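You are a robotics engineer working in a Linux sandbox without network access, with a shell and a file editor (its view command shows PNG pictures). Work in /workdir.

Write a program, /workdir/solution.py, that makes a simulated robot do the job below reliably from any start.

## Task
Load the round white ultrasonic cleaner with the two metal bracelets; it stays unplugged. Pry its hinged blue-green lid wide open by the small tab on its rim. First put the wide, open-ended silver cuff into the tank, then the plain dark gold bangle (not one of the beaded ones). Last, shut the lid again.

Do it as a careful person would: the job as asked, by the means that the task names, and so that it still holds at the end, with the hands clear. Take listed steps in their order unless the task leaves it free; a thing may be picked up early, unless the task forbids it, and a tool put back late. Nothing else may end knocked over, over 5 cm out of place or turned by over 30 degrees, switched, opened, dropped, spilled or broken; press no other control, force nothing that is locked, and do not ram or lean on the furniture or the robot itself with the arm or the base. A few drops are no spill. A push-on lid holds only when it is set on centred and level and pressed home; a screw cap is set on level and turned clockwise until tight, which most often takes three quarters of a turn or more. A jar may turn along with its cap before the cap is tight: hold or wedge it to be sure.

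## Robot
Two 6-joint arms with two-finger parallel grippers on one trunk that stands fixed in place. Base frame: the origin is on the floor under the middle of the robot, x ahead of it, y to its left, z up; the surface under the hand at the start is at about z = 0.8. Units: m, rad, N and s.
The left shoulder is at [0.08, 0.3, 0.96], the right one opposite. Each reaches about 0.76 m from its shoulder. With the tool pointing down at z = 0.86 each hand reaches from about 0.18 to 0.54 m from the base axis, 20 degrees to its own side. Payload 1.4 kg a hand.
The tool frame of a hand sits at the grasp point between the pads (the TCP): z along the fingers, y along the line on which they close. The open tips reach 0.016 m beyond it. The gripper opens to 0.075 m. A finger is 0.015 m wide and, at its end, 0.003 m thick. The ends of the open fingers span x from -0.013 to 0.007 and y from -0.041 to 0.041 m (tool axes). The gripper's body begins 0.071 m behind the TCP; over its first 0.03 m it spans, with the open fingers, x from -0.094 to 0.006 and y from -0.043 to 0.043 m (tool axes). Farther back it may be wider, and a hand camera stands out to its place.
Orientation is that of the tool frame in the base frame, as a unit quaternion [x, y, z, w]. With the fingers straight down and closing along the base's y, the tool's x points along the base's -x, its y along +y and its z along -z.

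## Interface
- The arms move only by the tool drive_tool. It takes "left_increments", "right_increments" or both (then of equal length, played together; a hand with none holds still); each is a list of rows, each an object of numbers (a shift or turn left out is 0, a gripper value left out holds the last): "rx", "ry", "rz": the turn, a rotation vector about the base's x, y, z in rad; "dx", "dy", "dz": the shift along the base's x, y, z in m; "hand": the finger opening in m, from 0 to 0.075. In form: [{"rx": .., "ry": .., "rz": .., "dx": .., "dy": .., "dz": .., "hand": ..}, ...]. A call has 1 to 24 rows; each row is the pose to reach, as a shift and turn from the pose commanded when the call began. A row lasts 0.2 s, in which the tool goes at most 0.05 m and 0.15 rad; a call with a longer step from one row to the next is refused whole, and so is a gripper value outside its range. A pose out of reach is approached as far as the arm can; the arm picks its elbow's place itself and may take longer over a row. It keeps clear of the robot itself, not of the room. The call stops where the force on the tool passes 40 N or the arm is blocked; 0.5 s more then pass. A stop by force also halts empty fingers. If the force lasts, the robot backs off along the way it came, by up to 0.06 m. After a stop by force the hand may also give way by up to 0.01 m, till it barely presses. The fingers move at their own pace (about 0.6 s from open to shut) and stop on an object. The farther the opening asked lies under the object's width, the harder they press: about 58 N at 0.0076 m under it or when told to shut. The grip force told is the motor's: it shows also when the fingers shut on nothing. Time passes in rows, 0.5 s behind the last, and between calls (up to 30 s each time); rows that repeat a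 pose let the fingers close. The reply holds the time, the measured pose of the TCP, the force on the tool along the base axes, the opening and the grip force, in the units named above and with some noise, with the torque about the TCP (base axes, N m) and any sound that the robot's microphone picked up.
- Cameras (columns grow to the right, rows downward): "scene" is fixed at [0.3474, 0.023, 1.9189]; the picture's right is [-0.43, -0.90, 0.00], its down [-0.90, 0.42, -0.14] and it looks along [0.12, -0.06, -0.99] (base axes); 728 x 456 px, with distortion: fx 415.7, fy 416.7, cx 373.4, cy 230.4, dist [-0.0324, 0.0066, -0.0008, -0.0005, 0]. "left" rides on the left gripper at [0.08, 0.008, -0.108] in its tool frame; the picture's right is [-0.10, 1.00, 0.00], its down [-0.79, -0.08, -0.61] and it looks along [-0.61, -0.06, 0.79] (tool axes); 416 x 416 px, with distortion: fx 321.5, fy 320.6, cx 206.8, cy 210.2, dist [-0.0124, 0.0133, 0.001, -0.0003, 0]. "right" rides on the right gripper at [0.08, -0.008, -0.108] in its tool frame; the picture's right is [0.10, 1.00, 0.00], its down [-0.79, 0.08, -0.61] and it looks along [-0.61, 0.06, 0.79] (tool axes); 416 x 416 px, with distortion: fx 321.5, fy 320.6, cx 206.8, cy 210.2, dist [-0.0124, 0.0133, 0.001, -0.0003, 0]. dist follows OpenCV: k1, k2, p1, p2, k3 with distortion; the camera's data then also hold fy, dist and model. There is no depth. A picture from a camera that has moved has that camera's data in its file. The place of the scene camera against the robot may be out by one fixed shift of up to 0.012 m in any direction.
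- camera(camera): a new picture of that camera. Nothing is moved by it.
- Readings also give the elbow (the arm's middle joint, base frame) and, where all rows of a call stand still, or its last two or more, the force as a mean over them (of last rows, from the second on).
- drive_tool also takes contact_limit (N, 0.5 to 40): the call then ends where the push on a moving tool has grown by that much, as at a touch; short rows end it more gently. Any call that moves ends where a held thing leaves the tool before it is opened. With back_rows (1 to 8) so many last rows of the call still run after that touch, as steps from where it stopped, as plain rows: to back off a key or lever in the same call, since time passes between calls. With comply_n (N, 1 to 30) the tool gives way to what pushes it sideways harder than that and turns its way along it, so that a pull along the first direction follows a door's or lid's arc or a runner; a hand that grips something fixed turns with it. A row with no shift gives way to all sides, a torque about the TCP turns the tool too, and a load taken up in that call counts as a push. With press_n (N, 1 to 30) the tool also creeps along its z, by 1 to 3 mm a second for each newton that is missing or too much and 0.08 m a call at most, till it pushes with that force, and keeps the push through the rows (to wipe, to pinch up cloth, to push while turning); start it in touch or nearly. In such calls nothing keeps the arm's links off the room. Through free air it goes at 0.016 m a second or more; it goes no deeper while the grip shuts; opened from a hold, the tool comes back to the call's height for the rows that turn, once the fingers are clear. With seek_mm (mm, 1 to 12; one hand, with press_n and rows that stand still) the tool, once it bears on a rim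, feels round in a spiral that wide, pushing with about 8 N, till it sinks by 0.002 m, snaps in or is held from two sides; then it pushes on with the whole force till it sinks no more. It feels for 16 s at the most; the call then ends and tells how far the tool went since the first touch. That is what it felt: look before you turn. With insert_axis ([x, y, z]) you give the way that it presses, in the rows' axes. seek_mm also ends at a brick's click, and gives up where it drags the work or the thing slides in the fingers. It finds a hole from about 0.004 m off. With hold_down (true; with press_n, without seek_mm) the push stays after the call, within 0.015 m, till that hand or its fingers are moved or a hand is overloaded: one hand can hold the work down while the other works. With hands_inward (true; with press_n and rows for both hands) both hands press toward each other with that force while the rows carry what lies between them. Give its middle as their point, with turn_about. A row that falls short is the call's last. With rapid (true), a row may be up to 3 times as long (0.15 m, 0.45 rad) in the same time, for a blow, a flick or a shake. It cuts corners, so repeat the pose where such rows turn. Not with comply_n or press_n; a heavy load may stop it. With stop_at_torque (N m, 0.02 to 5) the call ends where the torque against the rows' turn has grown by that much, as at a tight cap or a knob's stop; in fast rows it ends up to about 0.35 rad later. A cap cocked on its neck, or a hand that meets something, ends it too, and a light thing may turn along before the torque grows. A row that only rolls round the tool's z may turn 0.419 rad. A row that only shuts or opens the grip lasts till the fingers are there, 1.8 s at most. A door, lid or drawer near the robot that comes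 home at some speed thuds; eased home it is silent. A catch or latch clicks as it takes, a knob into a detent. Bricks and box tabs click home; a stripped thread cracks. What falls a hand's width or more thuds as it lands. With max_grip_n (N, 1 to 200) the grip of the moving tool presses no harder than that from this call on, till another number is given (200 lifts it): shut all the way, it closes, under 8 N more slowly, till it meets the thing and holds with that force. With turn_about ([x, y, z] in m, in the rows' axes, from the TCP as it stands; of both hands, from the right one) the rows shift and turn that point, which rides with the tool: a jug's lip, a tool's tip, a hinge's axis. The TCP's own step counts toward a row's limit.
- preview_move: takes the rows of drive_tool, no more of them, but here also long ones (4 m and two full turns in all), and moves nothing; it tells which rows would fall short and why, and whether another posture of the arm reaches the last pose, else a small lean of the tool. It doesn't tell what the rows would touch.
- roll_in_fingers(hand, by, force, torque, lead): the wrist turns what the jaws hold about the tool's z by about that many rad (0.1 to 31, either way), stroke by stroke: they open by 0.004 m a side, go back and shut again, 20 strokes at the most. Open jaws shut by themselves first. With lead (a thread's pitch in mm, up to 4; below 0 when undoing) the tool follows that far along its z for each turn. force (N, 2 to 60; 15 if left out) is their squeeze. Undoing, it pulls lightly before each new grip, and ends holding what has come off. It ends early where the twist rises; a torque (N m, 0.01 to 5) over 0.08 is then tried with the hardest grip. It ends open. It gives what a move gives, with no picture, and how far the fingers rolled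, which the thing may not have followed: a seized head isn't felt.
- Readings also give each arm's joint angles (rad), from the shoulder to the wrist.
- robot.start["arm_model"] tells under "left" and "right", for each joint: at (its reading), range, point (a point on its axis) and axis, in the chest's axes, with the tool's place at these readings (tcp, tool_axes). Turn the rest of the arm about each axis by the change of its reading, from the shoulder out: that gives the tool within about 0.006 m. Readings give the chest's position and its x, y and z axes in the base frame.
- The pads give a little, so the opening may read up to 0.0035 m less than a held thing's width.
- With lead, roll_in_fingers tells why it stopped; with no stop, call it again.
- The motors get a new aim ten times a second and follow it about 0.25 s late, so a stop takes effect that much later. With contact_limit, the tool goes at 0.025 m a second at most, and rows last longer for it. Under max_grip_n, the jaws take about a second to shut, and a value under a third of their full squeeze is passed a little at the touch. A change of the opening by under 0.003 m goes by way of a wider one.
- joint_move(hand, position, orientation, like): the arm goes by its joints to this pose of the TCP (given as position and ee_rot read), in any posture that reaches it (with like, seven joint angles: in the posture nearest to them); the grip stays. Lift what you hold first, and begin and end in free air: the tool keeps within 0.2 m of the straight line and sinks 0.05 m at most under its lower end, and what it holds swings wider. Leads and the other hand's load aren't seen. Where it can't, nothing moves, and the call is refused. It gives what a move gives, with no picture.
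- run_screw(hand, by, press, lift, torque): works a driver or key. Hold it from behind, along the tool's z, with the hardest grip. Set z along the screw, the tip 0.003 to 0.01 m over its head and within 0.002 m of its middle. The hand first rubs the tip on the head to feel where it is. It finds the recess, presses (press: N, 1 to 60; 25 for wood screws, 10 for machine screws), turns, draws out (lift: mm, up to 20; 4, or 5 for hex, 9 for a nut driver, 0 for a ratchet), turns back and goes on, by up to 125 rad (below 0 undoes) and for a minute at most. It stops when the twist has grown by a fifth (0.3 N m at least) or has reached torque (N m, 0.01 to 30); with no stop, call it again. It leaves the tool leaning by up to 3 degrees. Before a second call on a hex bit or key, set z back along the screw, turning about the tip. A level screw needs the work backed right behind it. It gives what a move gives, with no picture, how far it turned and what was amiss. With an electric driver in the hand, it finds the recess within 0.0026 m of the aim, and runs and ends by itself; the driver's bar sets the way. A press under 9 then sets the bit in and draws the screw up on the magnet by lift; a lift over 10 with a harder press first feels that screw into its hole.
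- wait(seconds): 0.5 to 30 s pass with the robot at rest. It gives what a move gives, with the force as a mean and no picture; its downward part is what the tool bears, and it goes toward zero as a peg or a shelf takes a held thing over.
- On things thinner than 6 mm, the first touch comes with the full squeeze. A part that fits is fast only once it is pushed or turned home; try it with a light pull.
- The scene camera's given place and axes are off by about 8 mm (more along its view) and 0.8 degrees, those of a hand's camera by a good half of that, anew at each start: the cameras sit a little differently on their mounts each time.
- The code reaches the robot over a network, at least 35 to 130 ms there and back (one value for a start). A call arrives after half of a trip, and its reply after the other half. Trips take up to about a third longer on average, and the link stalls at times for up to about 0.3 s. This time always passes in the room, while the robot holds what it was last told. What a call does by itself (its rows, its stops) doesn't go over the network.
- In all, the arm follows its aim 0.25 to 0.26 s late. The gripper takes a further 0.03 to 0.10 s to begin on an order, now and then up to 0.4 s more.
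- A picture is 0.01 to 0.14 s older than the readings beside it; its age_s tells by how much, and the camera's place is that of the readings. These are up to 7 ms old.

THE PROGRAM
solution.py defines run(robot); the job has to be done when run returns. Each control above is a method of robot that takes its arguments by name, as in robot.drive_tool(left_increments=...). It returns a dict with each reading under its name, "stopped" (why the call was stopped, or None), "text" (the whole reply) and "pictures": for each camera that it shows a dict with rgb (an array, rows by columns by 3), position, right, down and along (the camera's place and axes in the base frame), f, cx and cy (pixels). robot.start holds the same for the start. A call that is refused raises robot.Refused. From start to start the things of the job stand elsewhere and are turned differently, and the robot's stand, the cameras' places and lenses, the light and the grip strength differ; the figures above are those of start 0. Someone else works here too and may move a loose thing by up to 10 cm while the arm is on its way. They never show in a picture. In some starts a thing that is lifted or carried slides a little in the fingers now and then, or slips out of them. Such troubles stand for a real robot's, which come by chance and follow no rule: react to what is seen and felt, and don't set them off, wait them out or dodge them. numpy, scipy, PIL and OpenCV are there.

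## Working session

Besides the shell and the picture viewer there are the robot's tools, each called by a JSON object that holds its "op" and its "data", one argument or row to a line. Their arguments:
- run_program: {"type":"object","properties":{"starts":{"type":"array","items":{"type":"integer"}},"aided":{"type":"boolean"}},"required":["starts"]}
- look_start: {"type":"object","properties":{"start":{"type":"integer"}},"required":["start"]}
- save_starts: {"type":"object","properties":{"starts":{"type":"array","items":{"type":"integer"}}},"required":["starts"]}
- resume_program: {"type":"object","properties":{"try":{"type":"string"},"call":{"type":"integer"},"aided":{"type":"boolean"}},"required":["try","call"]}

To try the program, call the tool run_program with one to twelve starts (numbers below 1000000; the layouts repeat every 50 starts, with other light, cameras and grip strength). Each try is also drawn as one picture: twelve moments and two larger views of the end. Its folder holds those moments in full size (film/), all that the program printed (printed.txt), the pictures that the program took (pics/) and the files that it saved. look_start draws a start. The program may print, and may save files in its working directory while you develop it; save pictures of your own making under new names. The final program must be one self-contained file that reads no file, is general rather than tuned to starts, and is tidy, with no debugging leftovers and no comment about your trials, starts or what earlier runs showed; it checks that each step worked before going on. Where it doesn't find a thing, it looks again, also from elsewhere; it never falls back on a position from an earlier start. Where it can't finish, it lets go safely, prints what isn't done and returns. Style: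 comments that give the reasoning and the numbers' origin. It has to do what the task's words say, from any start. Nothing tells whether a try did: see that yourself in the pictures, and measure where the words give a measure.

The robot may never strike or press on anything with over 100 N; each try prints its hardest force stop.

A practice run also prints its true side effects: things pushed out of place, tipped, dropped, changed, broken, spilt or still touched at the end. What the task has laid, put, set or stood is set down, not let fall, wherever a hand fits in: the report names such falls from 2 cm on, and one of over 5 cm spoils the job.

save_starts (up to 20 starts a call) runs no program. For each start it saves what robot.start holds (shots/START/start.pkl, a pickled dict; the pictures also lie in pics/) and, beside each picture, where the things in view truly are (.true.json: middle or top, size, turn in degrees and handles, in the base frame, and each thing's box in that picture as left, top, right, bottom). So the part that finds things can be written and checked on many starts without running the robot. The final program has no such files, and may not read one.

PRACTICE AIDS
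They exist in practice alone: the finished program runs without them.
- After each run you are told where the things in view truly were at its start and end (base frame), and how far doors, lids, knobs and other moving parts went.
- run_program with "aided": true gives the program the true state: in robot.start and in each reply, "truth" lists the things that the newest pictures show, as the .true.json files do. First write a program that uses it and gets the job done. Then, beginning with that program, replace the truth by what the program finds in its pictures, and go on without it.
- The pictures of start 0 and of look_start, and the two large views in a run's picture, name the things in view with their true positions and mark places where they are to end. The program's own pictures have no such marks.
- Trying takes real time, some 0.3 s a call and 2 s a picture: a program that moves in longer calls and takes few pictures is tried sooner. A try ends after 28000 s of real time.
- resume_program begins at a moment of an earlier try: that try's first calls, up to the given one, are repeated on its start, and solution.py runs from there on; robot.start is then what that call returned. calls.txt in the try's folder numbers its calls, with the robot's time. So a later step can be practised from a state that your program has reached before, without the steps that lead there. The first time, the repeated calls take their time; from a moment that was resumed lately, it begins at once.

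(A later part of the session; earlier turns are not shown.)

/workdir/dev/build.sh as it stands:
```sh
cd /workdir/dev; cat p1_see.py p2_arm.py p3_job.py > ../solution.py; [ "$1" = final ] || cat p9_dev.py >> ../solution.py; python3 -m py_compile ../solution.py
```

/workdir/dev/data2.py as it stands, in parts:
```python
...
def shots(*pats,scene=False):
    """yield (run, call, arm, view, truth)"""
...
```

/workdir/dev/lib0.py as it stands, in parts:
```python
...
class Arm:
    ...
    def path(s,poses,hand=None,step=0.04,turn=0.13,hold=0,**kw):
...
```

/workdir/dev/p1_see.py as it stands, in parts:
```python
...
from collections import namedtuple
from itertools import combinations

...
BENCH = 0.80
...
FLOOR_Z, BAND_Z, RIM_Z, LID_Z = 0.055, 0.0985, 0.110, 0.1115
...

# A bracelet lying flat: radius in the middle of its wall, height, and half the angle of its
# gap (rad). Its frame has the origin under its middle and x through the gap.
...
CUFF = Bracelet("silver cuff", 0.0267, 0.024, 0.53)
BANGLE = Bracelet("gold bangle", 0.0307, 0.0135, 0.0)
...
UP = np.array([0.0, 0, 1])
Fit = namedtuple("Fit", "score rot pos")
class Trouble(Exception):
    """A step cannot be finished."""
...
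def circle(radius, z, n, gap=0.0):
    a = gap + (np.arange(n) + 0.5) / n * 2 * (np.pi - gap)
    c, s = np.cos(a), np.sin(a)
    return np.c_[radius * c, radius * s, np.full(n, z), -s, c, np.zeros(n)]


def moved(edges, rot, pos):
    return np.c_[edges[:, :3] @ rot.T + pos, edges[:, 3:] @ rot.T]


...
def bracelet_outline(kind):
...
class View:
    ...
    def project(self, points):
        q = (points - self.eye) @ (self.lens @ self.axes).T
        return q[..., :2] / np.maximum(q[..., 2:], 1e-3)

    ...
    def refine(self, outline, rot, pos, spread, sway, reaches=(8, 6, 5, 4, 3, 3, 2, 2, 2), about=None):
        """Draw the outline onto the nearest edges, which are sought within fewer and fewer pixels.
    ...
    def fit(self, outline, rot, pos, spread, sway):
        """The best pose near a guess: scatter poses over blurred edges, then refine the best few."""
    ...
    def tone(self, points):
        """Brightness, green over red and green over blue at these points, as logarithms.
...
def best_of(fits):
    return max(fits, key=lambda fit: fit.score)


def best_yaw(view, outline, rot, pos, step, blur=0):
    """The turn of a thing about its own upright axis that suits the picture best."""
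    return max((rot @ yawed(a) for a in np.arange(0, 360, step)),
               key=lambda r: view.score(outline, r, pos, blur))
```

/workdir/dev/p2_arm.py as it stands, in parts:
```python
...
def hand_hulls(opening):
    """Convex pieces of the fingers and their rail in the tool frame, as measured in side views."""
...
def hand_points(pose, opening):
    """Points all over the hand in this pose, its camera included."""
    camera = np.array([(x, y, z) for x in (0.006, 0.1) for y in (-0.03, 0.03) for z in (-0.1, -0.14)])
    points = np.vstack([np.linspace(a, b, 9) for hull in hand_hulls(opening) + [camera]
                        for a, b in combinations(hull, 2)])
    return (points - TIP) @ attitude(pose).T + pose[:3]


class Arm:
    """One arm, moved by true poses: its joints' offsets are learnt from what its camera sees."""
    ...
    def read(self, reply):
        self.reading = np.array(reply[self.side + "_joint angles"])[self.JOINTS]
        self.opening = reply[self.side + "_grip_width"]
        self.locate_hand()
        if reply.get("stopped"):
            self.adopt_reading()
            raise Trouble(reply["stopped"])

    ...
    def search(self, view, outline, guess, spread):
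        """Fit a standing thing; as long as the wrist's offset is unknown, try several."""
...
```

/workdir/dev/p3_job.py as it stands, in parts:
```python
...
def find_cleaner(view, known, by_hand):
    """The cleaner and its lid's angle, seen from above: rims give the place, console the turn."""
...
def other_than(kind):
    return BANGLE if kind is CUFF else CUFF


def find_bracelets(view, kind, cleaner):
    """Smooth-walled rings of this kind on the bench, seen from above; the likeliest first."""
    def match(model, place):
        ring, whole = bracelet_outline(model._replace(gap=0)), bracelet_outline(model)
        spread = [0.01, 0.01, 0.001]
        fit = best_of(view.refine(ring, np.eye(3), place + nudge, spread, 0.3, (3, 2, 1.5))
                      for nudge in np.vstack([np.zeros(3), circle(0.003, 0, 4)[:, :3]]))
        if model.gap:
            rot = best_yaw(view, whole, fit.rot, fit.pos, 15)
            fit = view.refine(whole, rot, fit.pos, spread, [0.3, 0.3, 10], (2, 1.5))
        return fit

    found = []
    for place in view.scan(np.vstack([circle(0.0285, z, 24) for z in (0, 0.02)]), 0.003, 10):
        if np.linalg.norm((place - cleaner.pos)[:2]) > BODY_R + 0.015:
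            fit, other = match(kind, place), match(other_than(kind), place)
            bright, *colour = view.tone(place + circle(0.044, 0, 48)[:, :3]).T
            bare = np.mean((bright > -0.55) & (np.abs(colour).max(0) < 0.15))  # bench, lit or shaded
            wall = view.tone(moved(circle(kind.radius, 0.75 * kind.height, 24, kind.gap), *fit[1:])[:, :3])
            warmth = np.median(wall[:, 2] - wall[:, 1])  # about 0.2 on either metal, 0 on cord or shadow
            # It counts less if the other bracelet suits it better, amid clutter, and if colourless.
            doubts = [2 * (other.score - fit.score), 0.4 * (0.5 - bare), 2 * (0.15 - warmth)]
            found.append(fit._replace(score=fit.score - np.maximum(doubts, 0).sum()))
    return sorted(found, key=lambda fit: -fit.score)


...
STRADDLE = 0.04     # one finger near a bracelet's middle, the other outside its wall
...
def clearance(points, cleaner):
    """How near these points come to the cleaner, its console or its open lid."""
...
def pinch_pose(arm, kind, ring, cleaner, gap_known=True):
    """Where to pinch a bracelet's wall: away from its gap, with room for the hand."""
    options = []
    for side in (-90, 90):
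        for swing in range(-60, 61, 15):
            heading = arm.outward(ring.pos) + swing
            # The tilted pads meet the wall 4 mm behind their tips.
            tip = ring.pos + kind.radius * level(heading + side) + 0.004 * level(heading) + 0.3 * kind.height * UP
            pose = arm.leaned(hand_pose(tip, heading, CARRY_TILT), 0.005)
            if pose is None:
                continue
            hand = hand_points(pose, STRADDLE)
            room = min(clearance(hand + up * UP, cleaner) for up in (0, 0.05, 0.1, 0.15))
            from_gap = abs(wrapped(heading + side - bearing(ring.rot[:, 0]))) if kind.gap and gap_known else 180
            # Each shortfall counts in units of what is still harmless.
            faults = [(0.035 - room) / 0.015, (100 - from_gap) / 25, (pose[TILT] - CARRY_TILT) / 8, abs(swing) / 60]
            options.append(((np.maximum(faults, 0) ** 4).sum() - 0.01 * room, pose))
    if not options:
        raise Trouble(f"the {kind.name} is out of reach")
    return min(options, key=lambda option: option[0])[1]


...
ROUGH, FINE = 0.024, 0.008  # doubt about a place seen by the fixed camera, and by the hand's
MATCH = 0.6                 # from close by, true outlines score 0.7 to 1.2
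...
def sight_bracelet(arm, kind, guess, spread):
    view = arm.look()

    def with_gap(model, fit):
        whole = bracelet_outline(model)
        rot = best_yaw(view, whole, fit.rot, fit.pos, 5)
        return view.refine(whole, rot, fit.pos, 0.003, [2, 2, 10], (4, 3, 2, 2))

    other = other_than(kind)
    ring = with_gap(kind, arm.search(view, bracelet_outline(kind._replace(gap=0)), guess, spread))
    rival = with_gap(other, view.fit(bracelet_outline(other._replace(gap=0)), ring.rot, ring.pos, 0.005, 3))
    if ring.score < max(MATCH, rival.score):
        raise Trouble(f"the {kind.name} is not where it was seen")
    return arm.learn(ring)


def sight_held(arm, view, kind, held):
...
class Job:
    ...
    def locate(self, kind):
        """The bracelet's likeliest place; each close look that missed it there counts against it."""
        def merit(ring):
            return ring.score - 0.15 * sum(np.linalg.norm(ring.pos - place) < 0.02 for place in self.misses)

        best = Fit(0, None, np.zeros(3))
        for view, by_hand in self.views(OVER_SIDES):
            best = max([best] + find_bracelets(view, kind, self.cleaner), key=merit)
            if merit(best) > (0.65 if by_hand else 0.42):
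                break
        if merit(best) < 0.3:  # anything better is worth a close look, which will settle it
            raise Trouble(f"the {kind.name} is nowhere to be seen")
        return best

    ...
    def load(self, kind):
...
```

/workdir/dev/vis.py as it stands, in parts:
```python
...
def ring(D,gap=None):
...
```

View /tmp/m.png

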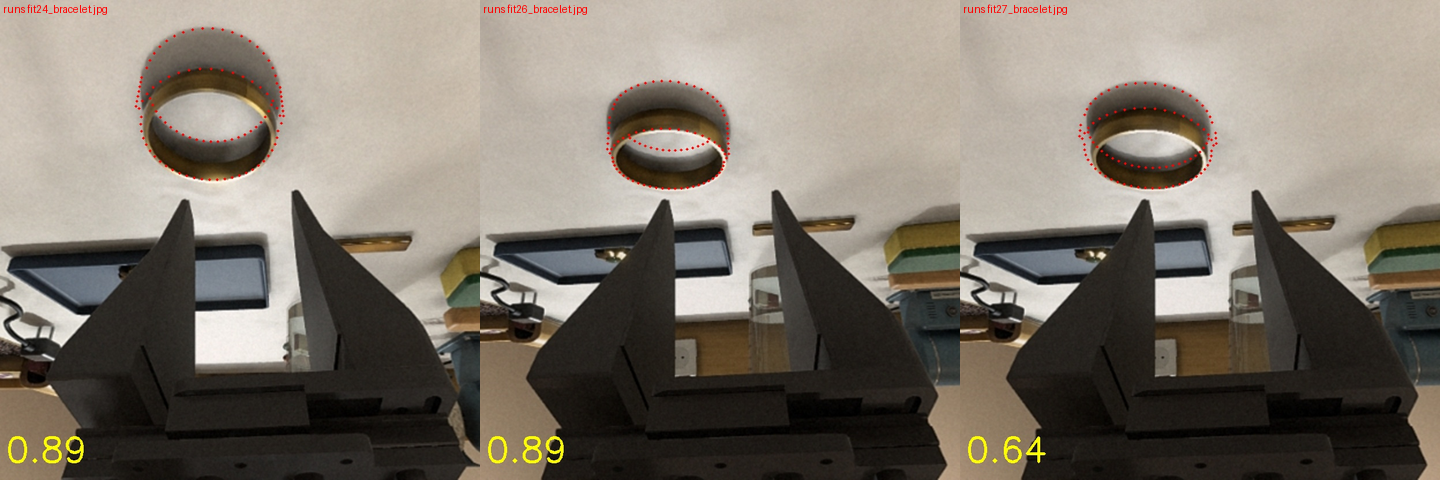

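```bash
cd /workdir/dev; python3 - <<'E'
s=open('p3_job.py').read()
s=s.replace('''def find_bracelets(''','''def warmth(view, kind, fit):
    """How warm the colour of a bracelet's wall is: 0.2 or more on either metal, 0 on a shadow."""
    wall = moved(circle(kind.radius, 0.75 * kind.height, 24, kind.gap), fit.rot, fit.pos)
    _, green_over_red, green_over_blue = view.tone(wall[:, :3]).T
    return np.median(green_over_blue - green_over_red)


def find_bracelets(''')
a=s.index('            wall = view.tone(moved'); b=s.index('            found.append(fit._replace')
s=s[:a]+'''            # It counts less if the other bracelet suits it better, amid clutter, and if colourless.
            doubts = [2 * (other.score - fit.score), 0.4 * (0.5 - bare),
                      2 * (0.15 - warmth(view, kind, fit))]
'''+s[b:]
s=s.replace('''ring.rot, ring.pos, 0.005, 3))
    if ring.score < max(MATCH, rival.score):''','''ring.rot, ring.pos, 0.015, 4))
    if ring.score < max(MATCH, rival.score) or warmth(view, kind, ring) < 0.1:''')
s=s.replace('''            if merit(best) > (0.65 if by_hand else 0.42):
                break
        if merit(best) < 0.3:  # anything better is worth a close look, which will settle it
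''','''            if merit(best) > (0.8 if by_hand else 0.42):
                return best
        if merit(best) < MATCH:
''')
s=s.replace('''            options.append(((np.maximum(faults, 0) ** 4).sum() - 0.01 * room, pose))
''','''            if room > 0.003:
                options.append(((np.maximum(faults, 0) ** 4).sum() - 0.01 * room, pose))
''')
open('p3_job.py','w').write(s)
s=open('p2_arm.py').read()
a=s.index('    """Points all over the hand'); b=s.index('                        for a, b in combinations')
s=s[:a]+'''    """Points all over the hand in this pose, its camera and wrist included."""
    camera = np.array(list(product((0.006, 0.1), (-0.03, 0.03), (-0.1, -0.14))))
    wrist = np.array(list(product((-0.09, 0), (-0.04, 0.04), (-0.1, -0.22))))
    points = np.vstack([np.linspace(a, b, 9) for hull in hand_hulls(opening) + [camera, wrist]
'''+s[b:]
open('p2_arm.py','w').write(s)
s=open('p1_see.py').read().replace('import combinations','import combinations, product');open('p1_see.py','w').write(s)
E
cat > t9.py <<'E'
from data2 import *
rng=np.random.default_rng(1);n=0
Arm.learn=lambda s,f:f
for run,i,a,look,T in shots(*sys.argv[1:]):
    if abs(a.opening-.04)>.002 or a.tip[2]>.92: continue
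    k=min((CUFF,BANGLE),key=lambda k:np.linalg.norm((a.tip-T[k.name]['centre'])[:2]));t=T[k.name]
    if np.linalg.norm((a.tip-t['centre'])[:2])>.075 or t['tilt']%180>5: continue
    g=Fit(1,np.eye(3),np.r_[t['centre'][:2]+rng.normal(size=2)*.008,BENCH]);n+=1
    for m in(k,other_than(k)):
        try: f=sight_bracelet(a,m,g,ROUGH);ok=True
        except Trouble: ok=False
        if ok!=(m is k): print(run,i,k.name,'as',m.name,ok,ok and (f.score,warmth(look(),m,f)))
        elif ok and warmth(look(),m,f)<.25: print(run,i,'warmth',warmth(look(),m,f))
print(n)
E
export OMP_NUM_THREADS=1; python3 t9.py '029*' '021*' > /tmp/a & python3 t9.py '028*' '020*'; wait; cat /tmp/a
cat > t10.py <<'E'
from data2 import *
class R: start=pickle.load(open('/workdir/shots/0/start.pkl','rb'))
A=[Arm(R,h) for h in('left','right')]
c=Fit(1,np.eye(3),np.array([.56,0,.8]))
for x in np.arange(.76,.3,-.03):
    o=f'{x:.2f} '
    for y in np.arange(0.001,.4,.03):
        try:
            p=pinch_pose(A[0],BANGLE,Fit(1,np.eye(3),np.array([x,y,.8])),c);h=hand_points(p,STRADDLE)
            o+='%4d'%(1000*min(clearance(h+u*UP,c) for u in(0,.05,.1,.15)))
        except Trouble: o+='   -'
    print(o)
E
python3 t10.py
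```

```text
020_start21 20 silver cuff as gold bangle True (np.float64(0.7881287458761238), np.float32(0.3591485))
74
021_start62 23 silver cuff as silver cuff False False
029_start104 44 gold bangle as silver cuff True (np.float64(1.036131063221686), np.float32(0.81662786))
029_start107 23 silver cuff as gold bangle True (np.float64(0.6445081001634719), np.float32(0.33906966))
89
0.76    -   -   -   -  10  30  57  84 111 138 165 190 212 234
0.73    -   -   -  15  21  32  60  87 114 141 168 195 220 242
0.70    -   -   -  12  20  33  61  88 115 142 170 197 225 248
0.67    -   -   -  11  24  34  61  89 129 157 185 212 239 250
0.64    -   -   -   5  27  46  74 102 129 157 185 212 239 267
0.61    -   -   -  12  23  46  74 101 129 157 185 212 239 266
0.58    -   -   -  11  30  50  76 103 130 157 185 212 239 266
0.55    -   -   -   9  33  59  85 110 132 158 185 211 238 266
0.52    -   -   -  13  34  59  90 120 146 160 185 211 238 265
0.49    -   -   -  13  39  67  96 126 152 181 188 211 238 264
0.46    -   -   5  24  47  74 101 127 154 181 208 215 237 264
0.43    7   8  13  31  59  75 102 128 155 181 208 234 241 263
0.40   26  27  33  35  58  87 103 129 155 182 208 233 259 266
0.37   47  46  44  42  56  87 110 130 156 182 208 233 258 285
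0.34   76  74  72  70  68  87 110 141 157 182 208 232 258 283
0.31  106 105 104 102  99  97 110 141 173 183 208 232 256 282
```

```bash
cd /workdir/dev; sed -e 's/for m in(k,other_than(k)):/for m in(k,):/' -e "s/elif ok and warmth.*/elif ok: print('W',k.name[0],round(float(warmth(look(),m,f)),2))/" t9.py > t9b.py; export OMP_NUM_THREADS=1; python3 t9b.py '029*' '021*' '027*' > /tmp/a & python3 t9b.py '028*' '020*' '016*' '01[0-4]*' > /tmp/b 2>&1; wait; for k in s g; do cat /tmp/a /tmp/b | awk -v k=$k '$1=="W"&&$2==k{print $3}' | sort -n | awk '{a[NR]=$1}END{print NR,a[1],a[2],a[3],a[4],a[int(NR/2)],a[NR-3],a[NR-2],a[NR-1],a[NR]}'; done; grep -v ^W /tmp/a /tmp/b | tail; grep -A6 "cam 23" ../runs/021_start62/trace.txt | cut -c1-120
```

```text
133 0.26 0.26 0.27 0.27 0.34 0.46 0.46 0.46 0.48
145 0.57 0.62 0.63 0.64 0.77 0.9 0.93 0.93 0.93
/tmp/a:021_start62 23 silver cuff as silver cuff False False
/tmp/a:97
/tmp/b:010_start3 41 silver cuff as silver cuff False False
/tmp/b:012_start8 28 silver cuff as silver cuff False False
/tmp/b:184
   cam 23 right  | lid 96.4   
   FIT 9 bracelet 0.79 [ 0.1 -1.2 -0.3] [-0.8  0.  -0. ]
   FIT 10 bracelet 0.45 [11.7  2.6  2.2] [ 0.8  2.6 -0. ]
   learn r [ 0.   0.1  0.1  0.9 -0.1 -0.2] [ 0.5775 -0.292   0.7989] 18.3 0.97
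r aim [ 0.582 -0.319  0.834] [ 1. 30.  0.] err [-1.  0. -0.] w 0.0399  | lid 96.4   
r aim [ 0.582 -0.319  0.806] [ 1. 30.  0.] err [-1. -0.  0.] w 0.0399  | lid 96.4   
   rest [-1. -0.  0.]
```

```bash
cd /workdir/dev; python3 - <<'E'
s=open('p1_see.py').read()
a=s.index('# A bracelet lying flat'); b=s.index('TIP = ')
s=s[:a]+'''# A bracelet lying flat: radius in the middle of its wall, height, half the angle of its gap
# (rad), and generous bounds for its colour's warmth from close by (silver 0.35, gold 0.75).
# Its frame has the origin under its middle and x through the gap.
Bracelet = namedtuple("Bracelet", "name radius height gap coolest warmest")
CUFF = Bracelet("silver cuff", 0.0267, 0.024, 0.53, 0.1, 0.65)
BANGLE = Bracelet("gold bangle", 0.0307, 0.0135, 0.0, 0.42, 1.5)

'''+s[b:]
open('p1_see.py','w').write(s)
s=open('p3_job.py').read()
a=s.index('    def with_gap(model, fit)'); b=s.index('        raise Trouble(f"the {kind.name} is not where')
s=s[:a]+'''    def with_gap(model, fit):
        whole = bracelet_outline(model)
        rot = best_yaw(view, whole, fit.rot, fit.pos, 5)
        return view.refine(whole, rot, fit.pos, 0.003, [2, 2, 10], (4, 3, 2, 2))

    # The gap may not be where it is thought to be, so a closed ring is sought as well.
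    shapes = [bracelet_outline(kind._replace(gap=gap)) for gap in {0, kind.gap}]
    ring = best_of(with_gap(kind, arm.search(view, shape, guess, spread)) for shape in shapes)
    other = other_than(kind)
    rival = view.fit(bracelet_outline(other._replace(gap=0)), ring.rot, ring.pos, 0.015, 4)
    right_shape = ring.score > max(MATCH, with_gap(other, rival).score)
    if not (right_shape and kind.coolest < warmth(view, kind, ring) < kind.warmest):
'''+s[b:]
open('p3_job.py','w').write(s)
E
sh build.sh
```

```text
(no output)
```

{"op": "run_program", "data": {
  "starts": [108,109,110,111,112,113,114,115,116,117,118,119],
  "aided": true
}}

```text
start 108: the program ran to its end; ended at 159 s after 82 calls; force stops 0; side effects: none; picture: runs/030_start108/film.png
truly, at the start (base frame, m): cleaner lid middle [0.509, -0.05, 0.916], turned to -0.0 degrees (shut 0.0, open 100.0); silver cuff middle [0.48, -0.237, 0.812], turned 30.0 degrees; gold bangle middle [0.505, 0.211, 0.806], turned -95.0 degrees; plain brass bar middle [0.595, 0.33, 0.803], turned -90.0 degrees; cleaner start key middle [0.409, -0.05, 0.854], slid to -0.0 (shut 0.0, open 0.002); ultrasonic cleaner middle [0.493, -0.05, 0.855], turned -90.0 degrees; flower brooch middle [0.622, 0.145, 0.81], turned -90.0 degrees; sponge middle [0.64, 0.47, 0.816]; head pin middle [0.689, -0.35, 0.814], turned 100.0 degrees; repair tray middle [0.65, 0.15, 0.807], turned -90.0 degrees; flower glass bead middle [0.694, -0.346, 0.808], turned 18.0 degrees; foil glass bead middle [0.697, -0.332, 0.809], turned -98.0 degrees; heart bead middle [0.706, -0.319, 0.806], turned -82.0 degrees; flat oval glass bead middle [0.705, -0.375, 0.807], turned -38.0 degrees; bronze coin bead middle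 [0.714, -0.335, 0.806], turned -115.0 degrees; small heart bead middle [0.717, -0.349, 0.809], turned -20.0 degrees
truly, at the end (base frame, m): cleaner lid middle [0.509, -0.05, 0.916], turned to -0.0 degrees (shut 0.0, open 100.0); silver cuff middle [0.522, -0.038, 0.867], turned 59.0 degrees; cleaner tank top [0.51, -0.05, 0.855], turned -90.0 degrees; gold bangle middle [0.51, -0.055, 0.878], turned -127.0 degrees
truly, parts that move: cleaner lid turns from 0 (shut) to 100 (open) degrees: -0 at the start, -0 to 95.4 on the way, -0 at the end; cleaner start key slides from 0 (shut) to 2 (open) mm: -0 at the start, -0 to -0 on the way, -0 at the end; glue remover spray trigger turns from 0 (shut) to 20 (open) degrees: -0 at the start, -0 to -0 on the way, -0 at the end
L0 L96 L96 t0.134 L96 t0.287 L0 Both bracelets are in the tank and the lid is shut.

start 109: the program ran to its end; ended at 168 s after 88 calls; force stops 1, the hardest at 40 N; side effects: none; picture: runs/030_start109/film.png
truly, at the start (base frame, m): cleaner lid middle [0.559, 0.0, 0.916], turned to -0.0 degrees (shut 0.0, open 100.0); silver cuff middle [0.418, -0.268, 0.812], turned -96.0 degrees; gold bangle middle [0.583, 0.199, 0.806], turned 13.0 degrees; plain brass bar middle [0.645, 0.38, 0.803], turned -90.0 degrees; flower brooch middle [0.672, 0.195, 0.81], turned -90.0 degrees; cleaner start key middle [0.459, 0.0, 0.854], slid to -0.0 (shut 0.0, open 0.002); repair tray middle [0.7, 0.2, 0.807], turned -90.0 degrees; ultrasonic cleaner middle [0.543, 0.0, 0.855], turned -90.0 degrees; flower glass bead middle [0.744, -0.296, 0.808], turned 18.0 degrees; foil glass bead middle [0.747, -0.282, 0.809], turned -98.0 degrees; flat oval glass bead middle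 [0.755, -0.325, 0.807], turned -38.0 degrees; heart bead middle [0.756, -0.269, 0.806], turned -82.0 degrees; bronze coin bead middle [0.764, -0.285, 0.806], turned -115.0 degrees; sponge middle [0.69, 0.52, 0.816]; small heart bead middle [0.767, -0.299, 0.809], turned -20.0 degrees; faceted crystal bead middle [0.771, -0.329, 0.809], turned -100.0 degrees
truly, at the end (base frame, m): cleaner lid middle [0.559, 0.0, 0.916], turned to -0.0 degrees (shut 0.0, open 100.0)
truly, parts that move: cleaner lid turns from 0 (shut) to 100 (open) degrees: -0 at the start, -0 to 95.8 on the way, -0 at the end; cleaner start key slides from 0 (shut) to 2 (open) mm: -0 at the start, -0 to -0 on the way, -0 at the end
L0 L96 !! 37 ['stopped in row 4 (right hand): the force on the tool passed its limit at 40 N (the readings are from after the stop); the commanded pose is now the 
Aiming again: stopped in row 4 (right hand): the force on the tool passed its limit at 40 N (the readings are from after the stop); the commanded pose is now the measured one.
L97 t0.117 L97 t0.191 L0 Both bracelets are in the tank and the lid is shut.

start 110: the program ran to its end; ended at 152 s after 82 calls; force stops 0; side effects: none; picture: runs/030_start110/film.png
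truly, at the start (base frame, m): cleaner lid middle [0.509, 0.05, 0.916], turned to -0.0 degrees (shut 0.0, open 100.0); silver cuff middle [0.504, -0.204, 0.812], turned 153.0 degrees; gold bangle middle [0.395, 0.319, 0.806], turned -19.0 degrees; flower brooch middle [0.622, 0.245, 0.81], turned -90.0 degrees; cleaner start key middle [0.409, 0.05, 0.854], slid to -0.0 (shut 0.0, open 0.002); repair tray middle [0.65, 0.25, 0.807], turned -90.0 degrees; ultrasonic cleaner middle [0.493, 0.05, 0.855], turned -90.0 degrees; flower glass bead middle [0.694, -0.246, 0.808], turned 18.0 degrees; foil glass bead middle [0.697, -0.232, 0.809], turned -98.0 degrees; flat oval glass bead middle [0.705, -0.275, 0.807], turned -38.0 degrees; heart bead middle [0.706, -0.219, 0.806], turned -82.0 degrees; bronze coin bead middle [0.714, -0.235, 0.806], turned -115.0 degrees; faceted crystal bead middle [0.721, -0.279, 0.809], turned -100.0 degrees; packet of two rings middle [0.736, -0.361, 0.817], turned -138.0 degrees; ultrasonic cleaner cord middle [0.671, 0.067, 0.818]; sponge middle [0.64, 0.57, 0.816]
truly, at the end (base frame, m): cleaner lid middle [0.509, 0.05, 0.916], turned to -0.0 degrees (shut 0.0, open 100.0); plain brass bar middle [0.595, 0.43, 0.803], turned -90.0 degrees
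truly, parts that move: cleaner lid turns from 0 (shut) to 100 (open) degrees: -0 at the start, -0 to 94.9 on the way, -0 at the end; cleaner start key slides from 0 (shut) to 2 (open) mm: -0 at the start, -0 to -0 on the way, -0 at the end
L0 L95 L95 t0.121 L95 t0.168 L0 Both bracelets are in the tank and the lid is shut.

start 111: the program ran to its end; ended at 165 s after 82 calls; force stops 0; side effects: none; picture: runs/030_start111/film.png
truly, at the start (base frame, m): cleaner lid middle [0.609, 0.0, 0.916], turned to -0.0 degrees (shut 0.0, open 100.0); silver cuff middle [0.514, -0.282, 0.812], turned 67.0 degrees; gold bangle middle [0.555, 0.216, 0.806], turned -139.0 degrees; plain brass bar middle [0.695, 0.38, 0.803], turned -90.0 degrees; cleaner start key middle [0.509, 0.0, 0.854], slid to -0.0 (shut 0.0, open 0.002); flower brooch middle [0.722, 0.195, 0.81], turned -90.0 degrees; ultrasonic cleaner middle [0.593, 0.0, 0.855], turned -90.0 degrees; repair tray middle [0.75, 0.2, 0.807], turned -90.0 degrees; flower glass bead middle [0.794, -0.296, 0.808], turned 18.0 degrees; foil glass bead middle [0.797, -0.282, 0.809], turned -98.0 degrees; flat oval glass bead middle [0.805, -0.325, 0.807], turned -38.0 degrees; sponge middle [0.74, 0.52, 0.816]; heart bead middle [0.806, -0.269, 0.806], turned -82.0 degrees; bronze coin bead middle [0.814, -0.285, 0.806], turned -115.0 degrees; faceted crystal bead middle [0.821, -0.329, 0.809], turned -100.0 degrees
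truly, at the end (base frame, m): cleaner lid middle [0.609, 0.0, 0.916], turned to -0.0 degrees (shut 0.0, open 100.0)
truly, parts that move: cleaner lid turns from 0 (shut) to 100 (open) degrees: -0 at the start, -0 to 95.1 on the way, -0 at the end; cleaner start key slides from 0 (shut) to 2 (open) mm: -0 at the start, -0 to -0 on the way, -0 at the end
L0 L95 L95 t0.057 L95 t0.302 L0 Both bracelets are in the tank and the lid is shut.

start 112: the program ran to its end; ended at 166 s after 83 calls; force stops 0; side effects: none; picture: runs/030_start112/film.png
truly, at the start (base frame, m): cleaner lid middle [0.609, 0.0, 0.916], turned to -0.0 degrees (shut 0.0, open 100.0); silver cuff middle [0.577, -0.295, 0.812], turned 18.0 degrees; gold bangle middle [0.529, 0.274, 0.806], turned -143.0 degrees; flower brooch middle [0.722, 0.195, 0.81], turned -90.0 degrees; ultrasonic cleaner middle [0.593, 0.0, 0.855], turned -90.0 degrees; repair tray middle [0.75, 0.2, 0.807], turned -90.0 degrees; flower glass bead middle [0.794, -0.296, 0.808], turned 18.0 degrees; foil glass bead middle [0.797, -0.282, 0.809], turned -98.0 degrees; flat oval glass bead middle [0.805, -0.325, 0.807], turned -38.0 degrees; heart bead middle [0.806, -0.269, 0.806], turned -82.0 degrees; bronze coin bead middle [0.814, -0.285, 0.806], turned -115.0 degrees; small heart bead middle [0.817, -0.299, 0.809], turned -20.0 degrees; faceted crystal bead middle [0.821, -0.329, 0.809], turned -100.0 degrees; spiral bead middle [0.826, -0.287, 0.806], turned -90.0 degrees
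truly, at the end (base frame, m): cleaner lid middle [0.609, 0.0, 0.916], turned to -0.0 degrees (shut 0.0, open 100.0); silver cuff middle [0.618, 0.019, 0.867], turned 47.0 degrees; gold bangle middle [0.613, -0.007, 0.877], turned -176.0 degrees
truly, parts that move: cleaner lid turns from 0 (shut) to 100 (open) degrees: -0 at the start, -0 to 98 on the way, -0 at the end; cleaner start key slides from 0 (shut) to 2 (open) mm: -0 at the start, -0 to -0 on the way, -0 at the end
L0 L98 L98 t0.080 L98 t0.282 L0 Both bracelets are in the tank and the lid is shut.

start 113: the program ran to its end; ended at 160 s after 82 calls; force stops 0; side effects: none; picture: runs/030_start113/film.png
truly, at the start (base frame, m): cleaner lid middle [0.559, 0.0, 0.916], turned to -0.0 degrees (shut 0.0, open 100.0); silver cuff middle [0.418, -0.183, 0.812], turned -126.0 degrees; gold bangle middle [0.481, 0.133, 0.806], turned 171.0 degrees; plain brass bar middle [0.645, 0.38, 0.803], turned -90.0 degrees; flower brooch middle [0.672, 0.195, 0.81], turned -90.0 degrees; cleaner start key middle [0.459, 0.0, 0.854], slid to -0.0 (shut 0.0, open 0.002); repair tray middle [0.7, 0.2, 0.807], turned -90.0 degrees; ultrasonic cleaner middle [0.543, 0.0, 0.855], turned -90.0 degrees; flower glass bead middle [0.744, -0.296, 0.808], turned 18.0 degrees; foil glass bead middle [0.747, -0.282, 0.809], turned -98.0 degrees; flat oval glass bead middle [0.755, -0.325, 0.807], turned -38.0 degrees; heart bead middle [0.756, -0.269, 0.806], turned -82.0 degrees; sponge middle [0.69, 0.52, 0.816]; bronze coin bead middle [0.764, -0.285, 0.806], turned -115.0 degrees; small heart bead middle [0.767, -0.299, 0.809], turned -20.0 degrees; faceted crystal bead middle [0.771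, -0.329, 0.809], turned -100.0 degrees
truly, at the end (base frame, m): cleaner lid middle [0.559, 0.0, 0.916], turned to -0.0 degrees (shut 0.0, open 100.0)
truly, parts that move: cleaner lid turns from 0 (shut) to 100 (open) degrees: -0 at the start, -0 to 94.5 on the way, -0 at the end; cleaner start key slides from 0 (shut) to 2 (open) mm: -0 at the start, -0 to -0 on the way, -0 at the end
L0 L94 L94 t0.093 L94 t0.218 L0 Both bracelets are in the tank and the lid is shut.

start 114: the program ran to its end; ended at 157 s after 83 calls; force stops 0; side effects: none; picture: runs/030_start114/film.png
truly, at the start (base frame, m): cleaner lid middle [0.559, -0.05, 0.916], turned to -0.0 degrees (shut 0.0, open 100.0); silver cuff middle [0.404, -0.238, 0.812], turned 22.0 degrees; gold bangle middle [0.494, 0.211, 0.806], turned -25.0 degrees; cleaner start key middle [0.459, -0.05, 0.854], slid to -0.0 (shut 0.0, open 0.002); plain brass bar middle [0.645, 0.33, 0.803], turned -90.0 degrees; ultrasonic cleaner middle [0.543, -0.05, 0.855], turned -90.0 degrees; flower brooch middle [0.672, 0.145, 0.81], turned -90.0 degrees; sponge middle [0.69, 0.47, 0.816]; repair tray middle [0.7, 0.15, 0.807], turned -90.0 degrees; flower glass bead middle [0.744, -0.346, 0.808], turned 18.0 degrees; foil glass bead middle [0.747, -0.332, 0.809], turned -98.0 degrees; heart bead middle [0.756, -0.319, 0.806], turned -82.0 degrees; flat oval glass bead middle [0.755, -0.375, 0.807], turned -38.0 degrees; bronze coin bead middle [0.764, -0.335, 0.806], turned -115.0 degrees; faceted crystal bead middle [0.771, -0.379, 0.809], turned -100.0 degrees; water jug middle [0.82, 0.33, 0.872], turned 0.0 degrees
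truly, at the end (base frame, m): cleaner lid middle [0.56, -0.048, 0.916], turned to -0.0 degrees (shut 0.0, open 100.0); silver cuff middle [0.567, -0.029, 0.867], turned 42.0 degrees; gold bangle middle [0.561, -0.054, 0.876], turned -46.0 degrees
truly, parts that move: cleaner lid turns from 0 (shut) to 100 (open) degrees: -0 at the start, -0 to 98.2 on the way, -0 at the end; cleaner start key slides from 0 (shut) to 2 (open) mm: -0 at the start, -0 to -0 on the way, -0 at the end
L0 L94 L94 t0.106 L94 t0.265 L0 Both bracelets are in the tank and the lid is shut.

start 115: the program ran to its end; ended at 159 s after 83 calls; force stops 0; side effects: none; picture: runs/030_start115/film.png
truly, at the start (base frame, m): cleaner lid middle [0.509, 0.0, 0.916], turned to -0.0 degrees (shut 0.0, open 100.0); silver cuff middle [0.447, -0.251, 0.812], turned -20.0 degrees; gold bangle middle [0.506, 0.168, 0.806], turned 90.0 degrees; plain brass bar middle [0.595, 0.38, 0.803], turned -90.0 degrees; flower brooch middle [0.622, 0.195, 0.81], turned -90.0 degrees; repair tray middle [0.65, 0.2, 0.807], turned -90.0 degrees; flower glass bead middle [0.694, -0.296, 0.808], turned 18.0 degrees; foil glass bead middle [0.697, -0.282, 0.809], turned -98.0 degrees; ultrasonic cleaner middle [0.493, 0.0, 0.855], turned -90.0 degrees; flat oval glass bead middle [0.705, -0.325, 0.807], turned -38.0 degrees; heart bead middle [0.706, -0.269, 0.806], turned -82.0 degrees; bronze coin bead middle [0.714, -0.285, 0.806], turned -115.0 degrees; small heart bead middle [0.717, -0.299, 0.809], turned -20.0 degrees; faceted crystal bead middle [0.721, -0.329, 0.809], turned -100.0 degrees; spiral bead middle [0.726, -0.287, 0.806], turned -90.0 degrees; packet of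 two rings middle [0.736, -0.411, 0.817], turned -138.0 degrees
truly, at the end (base frame, m): cleaner lid middle [0.509, 0.0, 0.916], turned to -0.0 degrees (shut 0.0, open 100.0)
truly, parts that move: cleaner lid turns from 0 (shut) to 100 (open) degrees: -0 at the start, -0 to 95.6 on the way, -0 at the end; cleaner start key slides from 0 (shut) to 2 (open) mm: -0 at the start, -0 to -0 on the way, -0 at the end
L0 L95 L95 t0.079 L95 t0.338 L0 Both bracelets are in the tank and the lid is shut.

start 116: the program ran to its end; ended at 161 s after 84 calls; force stops 0; side effects: none; picture: runs/030_start116/film.png
truly, at the start (base frame, m): cleaner lid middle [0.509, 0.0, 0.916], turned to -0.0 degrees (shut 0.0, open 100.0); silver cuff middle [0.426, -0.241, 0.812], turned 133.0 degrees; gold bangle middle [0.465, 0.283, 0.806], turned -92.0 degrees; plain brass bar middle [0.595, 0.38, 0.803], turned -90.0 degrees; flower brooch middle [0.622, 0.195, 0.81], turned -90.0 degrees; repair tray middle [0.65, 0.2, 0.807], turned -90.0 degrees; cleaner start key middle [0.409, 0.0, 0.854], slid to -0.0 (shut 0.0, open 0.002); flower glass bead middle [0.694, -0.296, 0.808], turned 18.0 degrees; foil glass bead middle [0.697, -0.282, 0.809], turned -98.0 degrees; flat oval glass bead middle [0.705, -0.325, 0.807], turned -38.0 degrees; ultrasonic cleaner middle [0.493, 0.0, 0.855], turned -90.0 degrees; heart bead middle [0.706, -0.269, 0.806], turned -82.0 degrees; bronze coin bead middle [0.714, -0.285, 0.806], turned -115.0 degrees; small heart bead middle [0.717, -0.299, 0.809], turned -20.0 degrees; faceted crystal bead middle [0.721, -0.329, 0.809], turned -100.0 degrees; sponge middle [0.64, 0.52, 0.816]
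truly, at the end (base frame, m): cleaner lid middle [0.509, 0.0, 0.916], turned to -0.0 degrees (shut 0.0, open 100.0); plain brass bar middle [0.595, 0.38, 0.803], turned -90.0 degrees
truly, parts that move: cleaner lid turns from 0 (shut) to 100 (open) degrees: -0 at the start, -0 to 94.3 on the way, -0 at the end; cleaner start key slides from 0 (shut) to 2 (open) mm: -0 at the start, -0 to -0 on the way, -0 at the end; glue remover spray trigger turns from 0 (shut) to 20 (open) degrees: -0 at the start, -0 to -0 on the way, -0 at the end
L0 L95 L95 t0.052 L95 t0.217 !! 78 ['heard: thud']
L0 Both bracelets are in the tank and the lid is shut.

start 117: the program ran to its end; ended at 203 s after 101 calls; force stops 0; side effects: none; picture: runs/030_start117/film.png
truly, at the start (base frame, m): cleaner lid middle [0.509, 0.05, 0.916], turned to -0.0 degrees (shut 0.0, open 100.0); silver cuff middle [0.475, -0.205, 0.812], turned -21.0 degrees; gold bangle middle [0.454, 0.345, 0.806], turned -43.0 degrees; flower brooch middle [0.622, 0.245, 0.81], turned -90.0 degrees; plain brass bar middle [0.595, 0.43, 0.803], turned -90.0 degrees; repair tray middle [0.65, 0.25, 0.807], turned -90.0 degrees; ultrasonic cleaner middle [0.493, 0.05, 0.855], turned -90.0 degrees; head pin middle [0.689, -0.25, 0.814], turned 100.0 degrees; flower glass bead middle [0.694, -0.246, 0.808], turned 18.0 degrees; foil glass bead middle [0.697, -0.232, 0.809], turned -98.0 degrees; flat oval glass bead middle [0.705, -0.275, 0.807], turned -38.0 degrees; heart bead middle [0.706, -0.219, 0.806], turned -82.0 degrees; bronze coin bead middle [0.714, -0.235, 0.806], turned -115.0 degrees; faceted crystal bead middle [0.721, -0.279, 0.809], turned -100.0 degrees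; small heart bead middle [0.717, -0.249, 0.809], turned -20.0 degrees; packet of two rings middle [0.736, -0.361, 0.817], turned -138.0 degrees
truly, at the end (base frame, m): cleaner lid middle [0.605, 0.05, 0.999], turned to 96.7 degrees (shut 0.0, open 100.0); silver cuff middle [0.525, 0.051, 0.867], turned 3.0 degrees; cleaner tank top [0.51, 0.05, 0.855], turned -90.0 degrees; gold bangle middle [0.519, 0.045, 0.878], turned -72.0 degrees; plain brass bar middle [0.595, 0.43, 0.803], turned -90.0 degrees
truly, parts that move: cleaner lid turns from 0 (shut) to 100 (open) degrees: -0 at the start, -0 to 96.7 on the way, 96.7 at the end; cleaner start key slides from 0 (shut) to 2 (open) mm: -0 at the start, -0 to -0 on the way, -0 at the end; glue remover spray trigger turns from 0 (shut) to 20 (open) degrees: -0 at the start, -0 to -0 on the way, -0 at the end
L0 L0 L0 L98 L98 t0.025 L0 t0.040 Both bracelets are in the tank and the lid is shut.

start 118: the program ran to its end; ended at 166 s after 84 calls; force stops 0; side effects: none; picture: runs/030_start118/film.png
truly, at the start (base frame, m): cleaner lid middle [0.609, 0.05, 0.916], turned to -0.0 degrees (shut 0.0, open 100.0); silver cuff middle [0.617, -0.2, 0.812], turned 170.0 degrees; gold bangle middle [0.457, 0.285, 0.806], turned -11.0 degrees; cleaner start key middle [0.509, 0.05, 0.854], slid to -0.0 (shut 0.0, open 0.002); ultrasonic cleaner middle [0.593, 0.05, 0.855], turned -90.0 degrees; plain brass bar middle [0.695, 0.43, 0.803], turned -90.0 degrees; flower brooch middle [0.722, 0.245, 0.81], turned -90.0 degrees; repair tray middle [0.75, 0.25, 0.807], turned -90.0 degrees; flower glass bead middle [0.794, -0.246, 0.808], turned 18.0 degrees; foil glass bead middle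 [0.797, -0.232, 0.809], turned -98.0 degrees; flat oval glass bead middle [0.805, -0.275, 0.807], turned -38.0 degrees; bronze coin bead middle [0.814, -0.235, 0.806], turned -115.0 degrees; faceted crystal bead middle [0.821, -0.279, 0.809], turned -100.0 degrees; sponge middle [0.74, 0.57, 0.816]; ultrasonic cleaner cord middle [0.771, 0.067, 0.818]; packet of two rings middle [0.836, -0.361, 0.817], turned -138.0 degrees
truly, at the end (base frame, m): cleaner lid middle [0.609, 0.05, 0.916], turned to -0.0 degrees (shut 0.0, open 100.0)
truly, parts that move: cleaner lid turns from 0 (shut) to 100 (open) degrees: -0 at the start, -0 to 94.6 on the way, -0 at the end; cleaner start key slides from 0 (shut) to 2 (open) mm: -0 at the start, -0 to -0 on the way, -0 at the end
L0 L96 L96 t0.127 L95 t0.180 L0 Both bracelets are in the tank and the lid is shut.

start 119: the program ran to its end; ended at 169 s after 84 calls; force stops 0; side effects: none; picture: runs/030_start119/film.png
truly, at the start (base frame, m): cleaner lid middle [0.609, -0.05, 0.916], turned to -0.0 degrees (shut 0.0, open 100.0); silver cuff middle [0.589, -0.196, 0.812], turned 4.0 degrees; gold bangle middle [0.622, 0.141, 0.806], turned -144.0 degrees; cleaner start key middle [0.509, -0.05, 0.854], slid to -0.0 (shut 0.0, open 0.002); plain brass bar middle [0.695, 0.33, 0.803], turned -90.0 degrees; ultrasonic cleaner middle [0.593, -0.05, 0.855], turned -90.0 degrees; flower brooch middle [0.722, 0.145, 0.81], turned -90.0 degrees; sponge middle [0.74, 0.47, 0.816]; repair tray middle [0.75, 0.15, 0.807], turned -90.0 degrees; flower glass bead middle [0.794, -0.346, 0.808], turned 18.0 degrees; foil glass bead middle [0.797, -0.332, 0.809], turned -98.0 degrees; flat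 oval glass bead middle [0.805, -0.375, 0.807], turned -38.0 degrees; bronze coin bead middle [0.814, -0.335, 0.806], turned -115.0 degrees; faceted crystal bead middle [0.821, -0.379, 0.809], turned -100.0 degrees
truly, at the end (base frame, m): cleaner lid middle [0.609, -0.05, 0.916], turned to -0.0 degrees (shut 0.0, open 100.0); silver cuff middle [0.615, -0.033, 0.867], turned 42.0 degrees; gold bangle middle [0.617, -0.061, 0.877], turned -162.0 degrees
truly, parts that move: cleaner lid turns from 0 (shut) to 100 (open) degrees: -0 at the start, -0 to 96.6 on the way, -0 at the end; cleaner start key slides from 0 (shut) to 2 (open) mm: -0 at the start, -0 to -0 on the way, -0 at the end
L0 L97 L97 t0.077 L97 t0.224 !! 78 ['heard: thud']
L0 Both bracelets are in the tank and the lid is shut.
```

```bash
cd /workdir; grep -E "survey|learn" runs/030_start117/trace.txt | cut -c1-100 | head -12; python3 - <<'E'
import sys;sys.path.insert(0,'dev')
from data2 import *
ims=[];known=None
for _,i,_,v,T in shots('030_start117',scene=True):
    c,l=find_cleaner(v,known,False);known=c
    front = moved(circle(0.05, RIM_Z, 20, gap=2.4), c.rot, c.pos)[:, :3]
    print(i,T['cleaner lid']['now'],l,round(c.score,2),np.median(v.tone(front),0),v.eye)
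    u=v.project(c.pos+[0,0,.1]);ims.append(cv2.getRectSubPix(v.rgb,(456,456),(float(u[0]),float(u[1]))))
cv2.imwrite('/tmp/m.png',np.hstack([ims[0],ims[-1],cv2.resize(v.rgb,None,fx=.5,fy=.5)])[...,::-1])
E
```

```text
   survey 0 0.8404781414786437 [0.50146692 0.03679235 0.8       ]
   learn l [ 0.   0.1  0.   1.2 -0.   0.6] [0.5086 0.056  0.7981] 1.1 0.94
   learn l [ 0.   0.1 -0.   1.  -0.   0.8] [0.5111 0.0549 0.8003] 1.9 0.96
   survey 0 0.5048764363066977 [0.51110596 0.05486219 0.8       ]
   learn l [ 0.   0.1 -0.   0.8 -0.   0.9] [0.5102 0.0534 0.7991] 2.5 0.85
   learn l [ 0.   0.1  0.   0.9 -0.   0.4] [0.5118 0.0549 0.7985] 1.2 0.79
   survey 0 0.5168216833397152 [0.51179964 0.05491172 0.8       ]
   learn l [ 0.   0.1  0.   0.7 -0.   0.7] [0.5109 0.0524 0.8004] 2.4 0.85
   learn l [ 0.   0.1  0.   0.9 -0.   0.9] [0.5109 0.0546 0.8008] 1.9 0.78
   survey 98 1.1937598333642279 [0.51093917 0.05464997 0.8       ]
   learn r [ 0.  -0.   0.   1.8  0.  -0.1] [ 0.4767 -0.2081  0.8032] -22.0 0.96
   learn r [ 0.   0.   0.1  2.5  0.  -0.2] [ 0.4773 -0.2062  0.8033] -20.5 1.0
3 -0.0 0 0.84 [-0.63   0.504 -0.09 ] [1.358 0.135 1.788]
17 95.6 0 0.5 [-0.499  0.567 -0.115] [1.358 0.135 1.788]
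31 95.9 0 0.52 [-0.49   0.566 -0.119] [1.358 0.135 1.788]
45 96.7 0 0.49 [-0.486  0.567 -0.118] [1.358 0.135 1.788]
73 96.7 0 0.5 [-0.498  0.56  -0.115] [1.358 0.135 1.788]
101 96.7 0 0.51 [-0.51   0.561 -0.113] [1.358 0.135 1.788]
```

View /tmp/m.png

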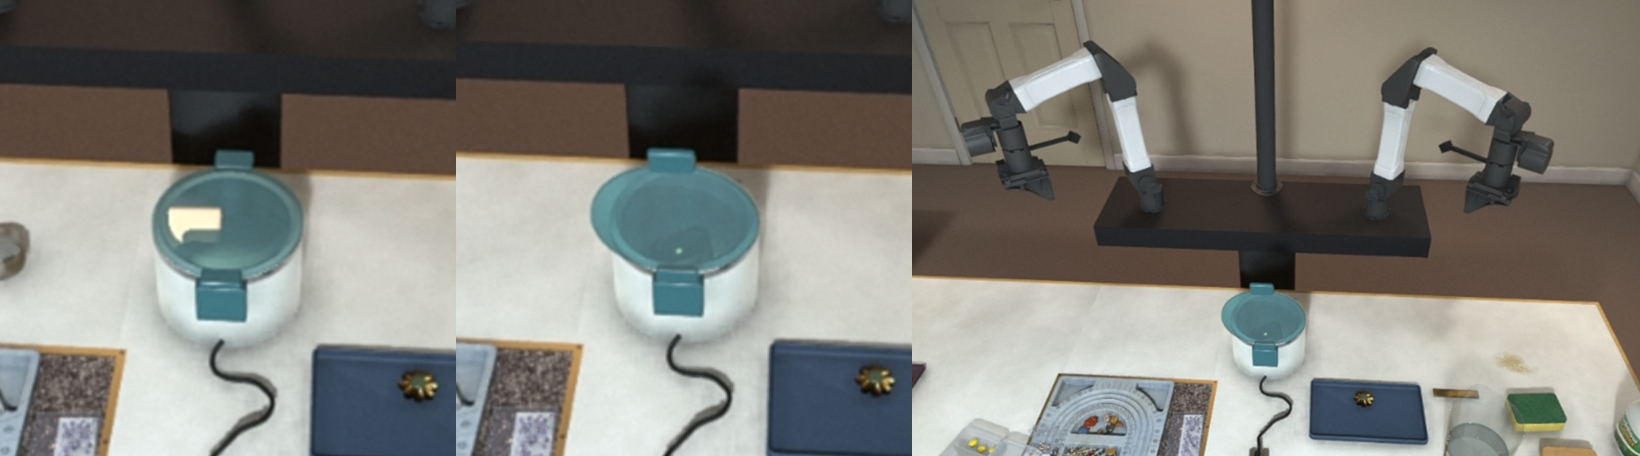

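```bash
cd /workdir; cat > dev/eyes.py <<'E'
import json,glob,re,numpy as np
np.set_printoptions(precision=2,suppress=True)
E={}
for f in glob.glob('/workdir/shots/*/pics/000_scene.json')+glob.glob('/workdir/runs/*/pics/000_scene.json'):
    d=json.load(open(f));E[int(re.search(r'(\d+)/pics',f)[1])]=np.r_[d['position'],d['along'],d['f']]
A=np.array(list(E.values()));print(len(A));print(np.percentile(A,[0,5,50,95,100],axis=0))
for k,e in sorted(E.items(),key=lambda x:-x[1][5])[:14]: print(k,e)
E
python3 dev/eyes.py
```

```text
119
[[ -0.06  -0.23   1.53  -0.82  -0.39  -1.   413.6 ]
 [  0.09  -0.17   1.81  -0.3   -0.35  -0.99 429.09]
 [  0.3    0.04   1.86   0.14  -0.07  -0.95 538.7 ]
 [  0.7    0.28   2.15   0.43   0.2   -0.89 595.6 ]
 [  1.36   0.44   2.22   0.47   0.27  -0.57 595.6 ]]
167 [  1.11   0.03   1.54  -0.82   0.04  -0.57 595.6 ]
217 [  1.1   -0.08   1.53  -0.8    0.17  -0.57 572.4 ]
117 [  1.36   0.14   1.79  -0.79  -0.06  -0.61 595.6 ]
220 [  0.06   0.04   1.82   0.47  -0.07  -0.88 489.9 ]
18 [  0.12   0.03   1.84   0.46  -0.03  -0.89 452.2 ]
20 [  0.09   0.12   1.83   0.41  -0.21  -0.89 486.4 ]
152 [  0.05  -0.05   1.8    0.45   0.06  -0.89 429.2 ]
218 [ -0.02  -0.     2.16   0.45   0.01  -0.89 595.6 ]
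110 [  0.07  -0.02   1.87   0.45   0.03  -0.89 533.6 ]
14 [  0.12   0.1    1.82   0.39  -0.21  -0.9  440.5 ]
105 [  0.13   0.05   1.87   0.43  -0.07  -0.9  535.6 ]
66 [ -0.06   0.07   2.17   0.42  -0.08  -0.9  595.6 ]
3 [  0.17   0.01   1.88   0.43  -0.02  -0.9  521.  ]
79 [  0.16  -0.03   1.81   0.42   0.04  -0.9  427.5 ]
```

{"op": "save_starts", "data": {
  "starts": [67,117,267,317,367,417,467,517,567,617,667,717,767,817,867,917,967,1017,1067,1117]
}}

```text
shots/67: start.pkl, pics/000_scene.true.json, pics/000_right.true.json, pics/000_left.true.json
shots/117: start.pkl, pics/000_scene.true.json, pics/000_right.true.json, pics/000_left.true.json
shots/267: start.pkl, pics/000_scene.true.json, pics/000_right.true.json, pics/000_left.true.json
shots/317: start.pkl, pics/000_scene.true.json, pics/000_right.true.json, pics/000_left.true.json
shots/367: start.pkl, pics/000_scene.true.json, pics/000_right.true.json, pics/000_left.true.json
shots/417: start.pkl, pics/000_scene.true.json, pics/000_right.true.json, pics/000_left.true.json
shots/467: start.pkl, pics/000_scene.true.json, pics/000_right.true.json, pics/000_left.true.json
shots/517: start.pkl, pics/000_scene.true.json, pics/000_right.true.json, pics/000_left.true.json
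shots/567: start.pkl, pics/000_scene.true.json, pics/000_right.true.json, pics/000_left.true.json
shots/617: start.pkl, pics/000_scene.true.json, pics/000_right.true.json, pics/000_left.true.json
shots/667: start.pkl, pics/000_scene.true.json, pics/000_right.true.json, pics/000_left.true.json
shots/717: start.pkl, pics/000_scene.true.json, pics/000_right.true.json, pics/000_left.true.json
shots/767: start.pkl, pics/000_scene.true.json, pics/000_right.true.json, pics/000_left.true.json
shots/817: start.pkl, pics/000_scene.true.json, pics/000_right.true.json, pics/000_left.true.json
shots/867: start.pkl, pics/000_scene.true.json, pics/000_right.true.json, pics/000_left.true.json
shots/917: start.pkl, pics/000_scene.true.json, pics/000_right.true.json, pics/000_left.true.json
shots/967: start.pkl, pics/000_scene.true.json, pics/000_right.true.json, pics/000_left.true.json
shots/1017: start.pkl, pics/000_scene.true.json, pics/000_right.true.json, pics/000_left.true.json
shots/1067: start.pkl, pics/000_scene.true.json, pics/000_right.true.json, pics/000_left.true.json
shots/1117: start.pkl, pics/000_scene.true.json, pics/000_right.true.json, pics/000_left.true.json
```

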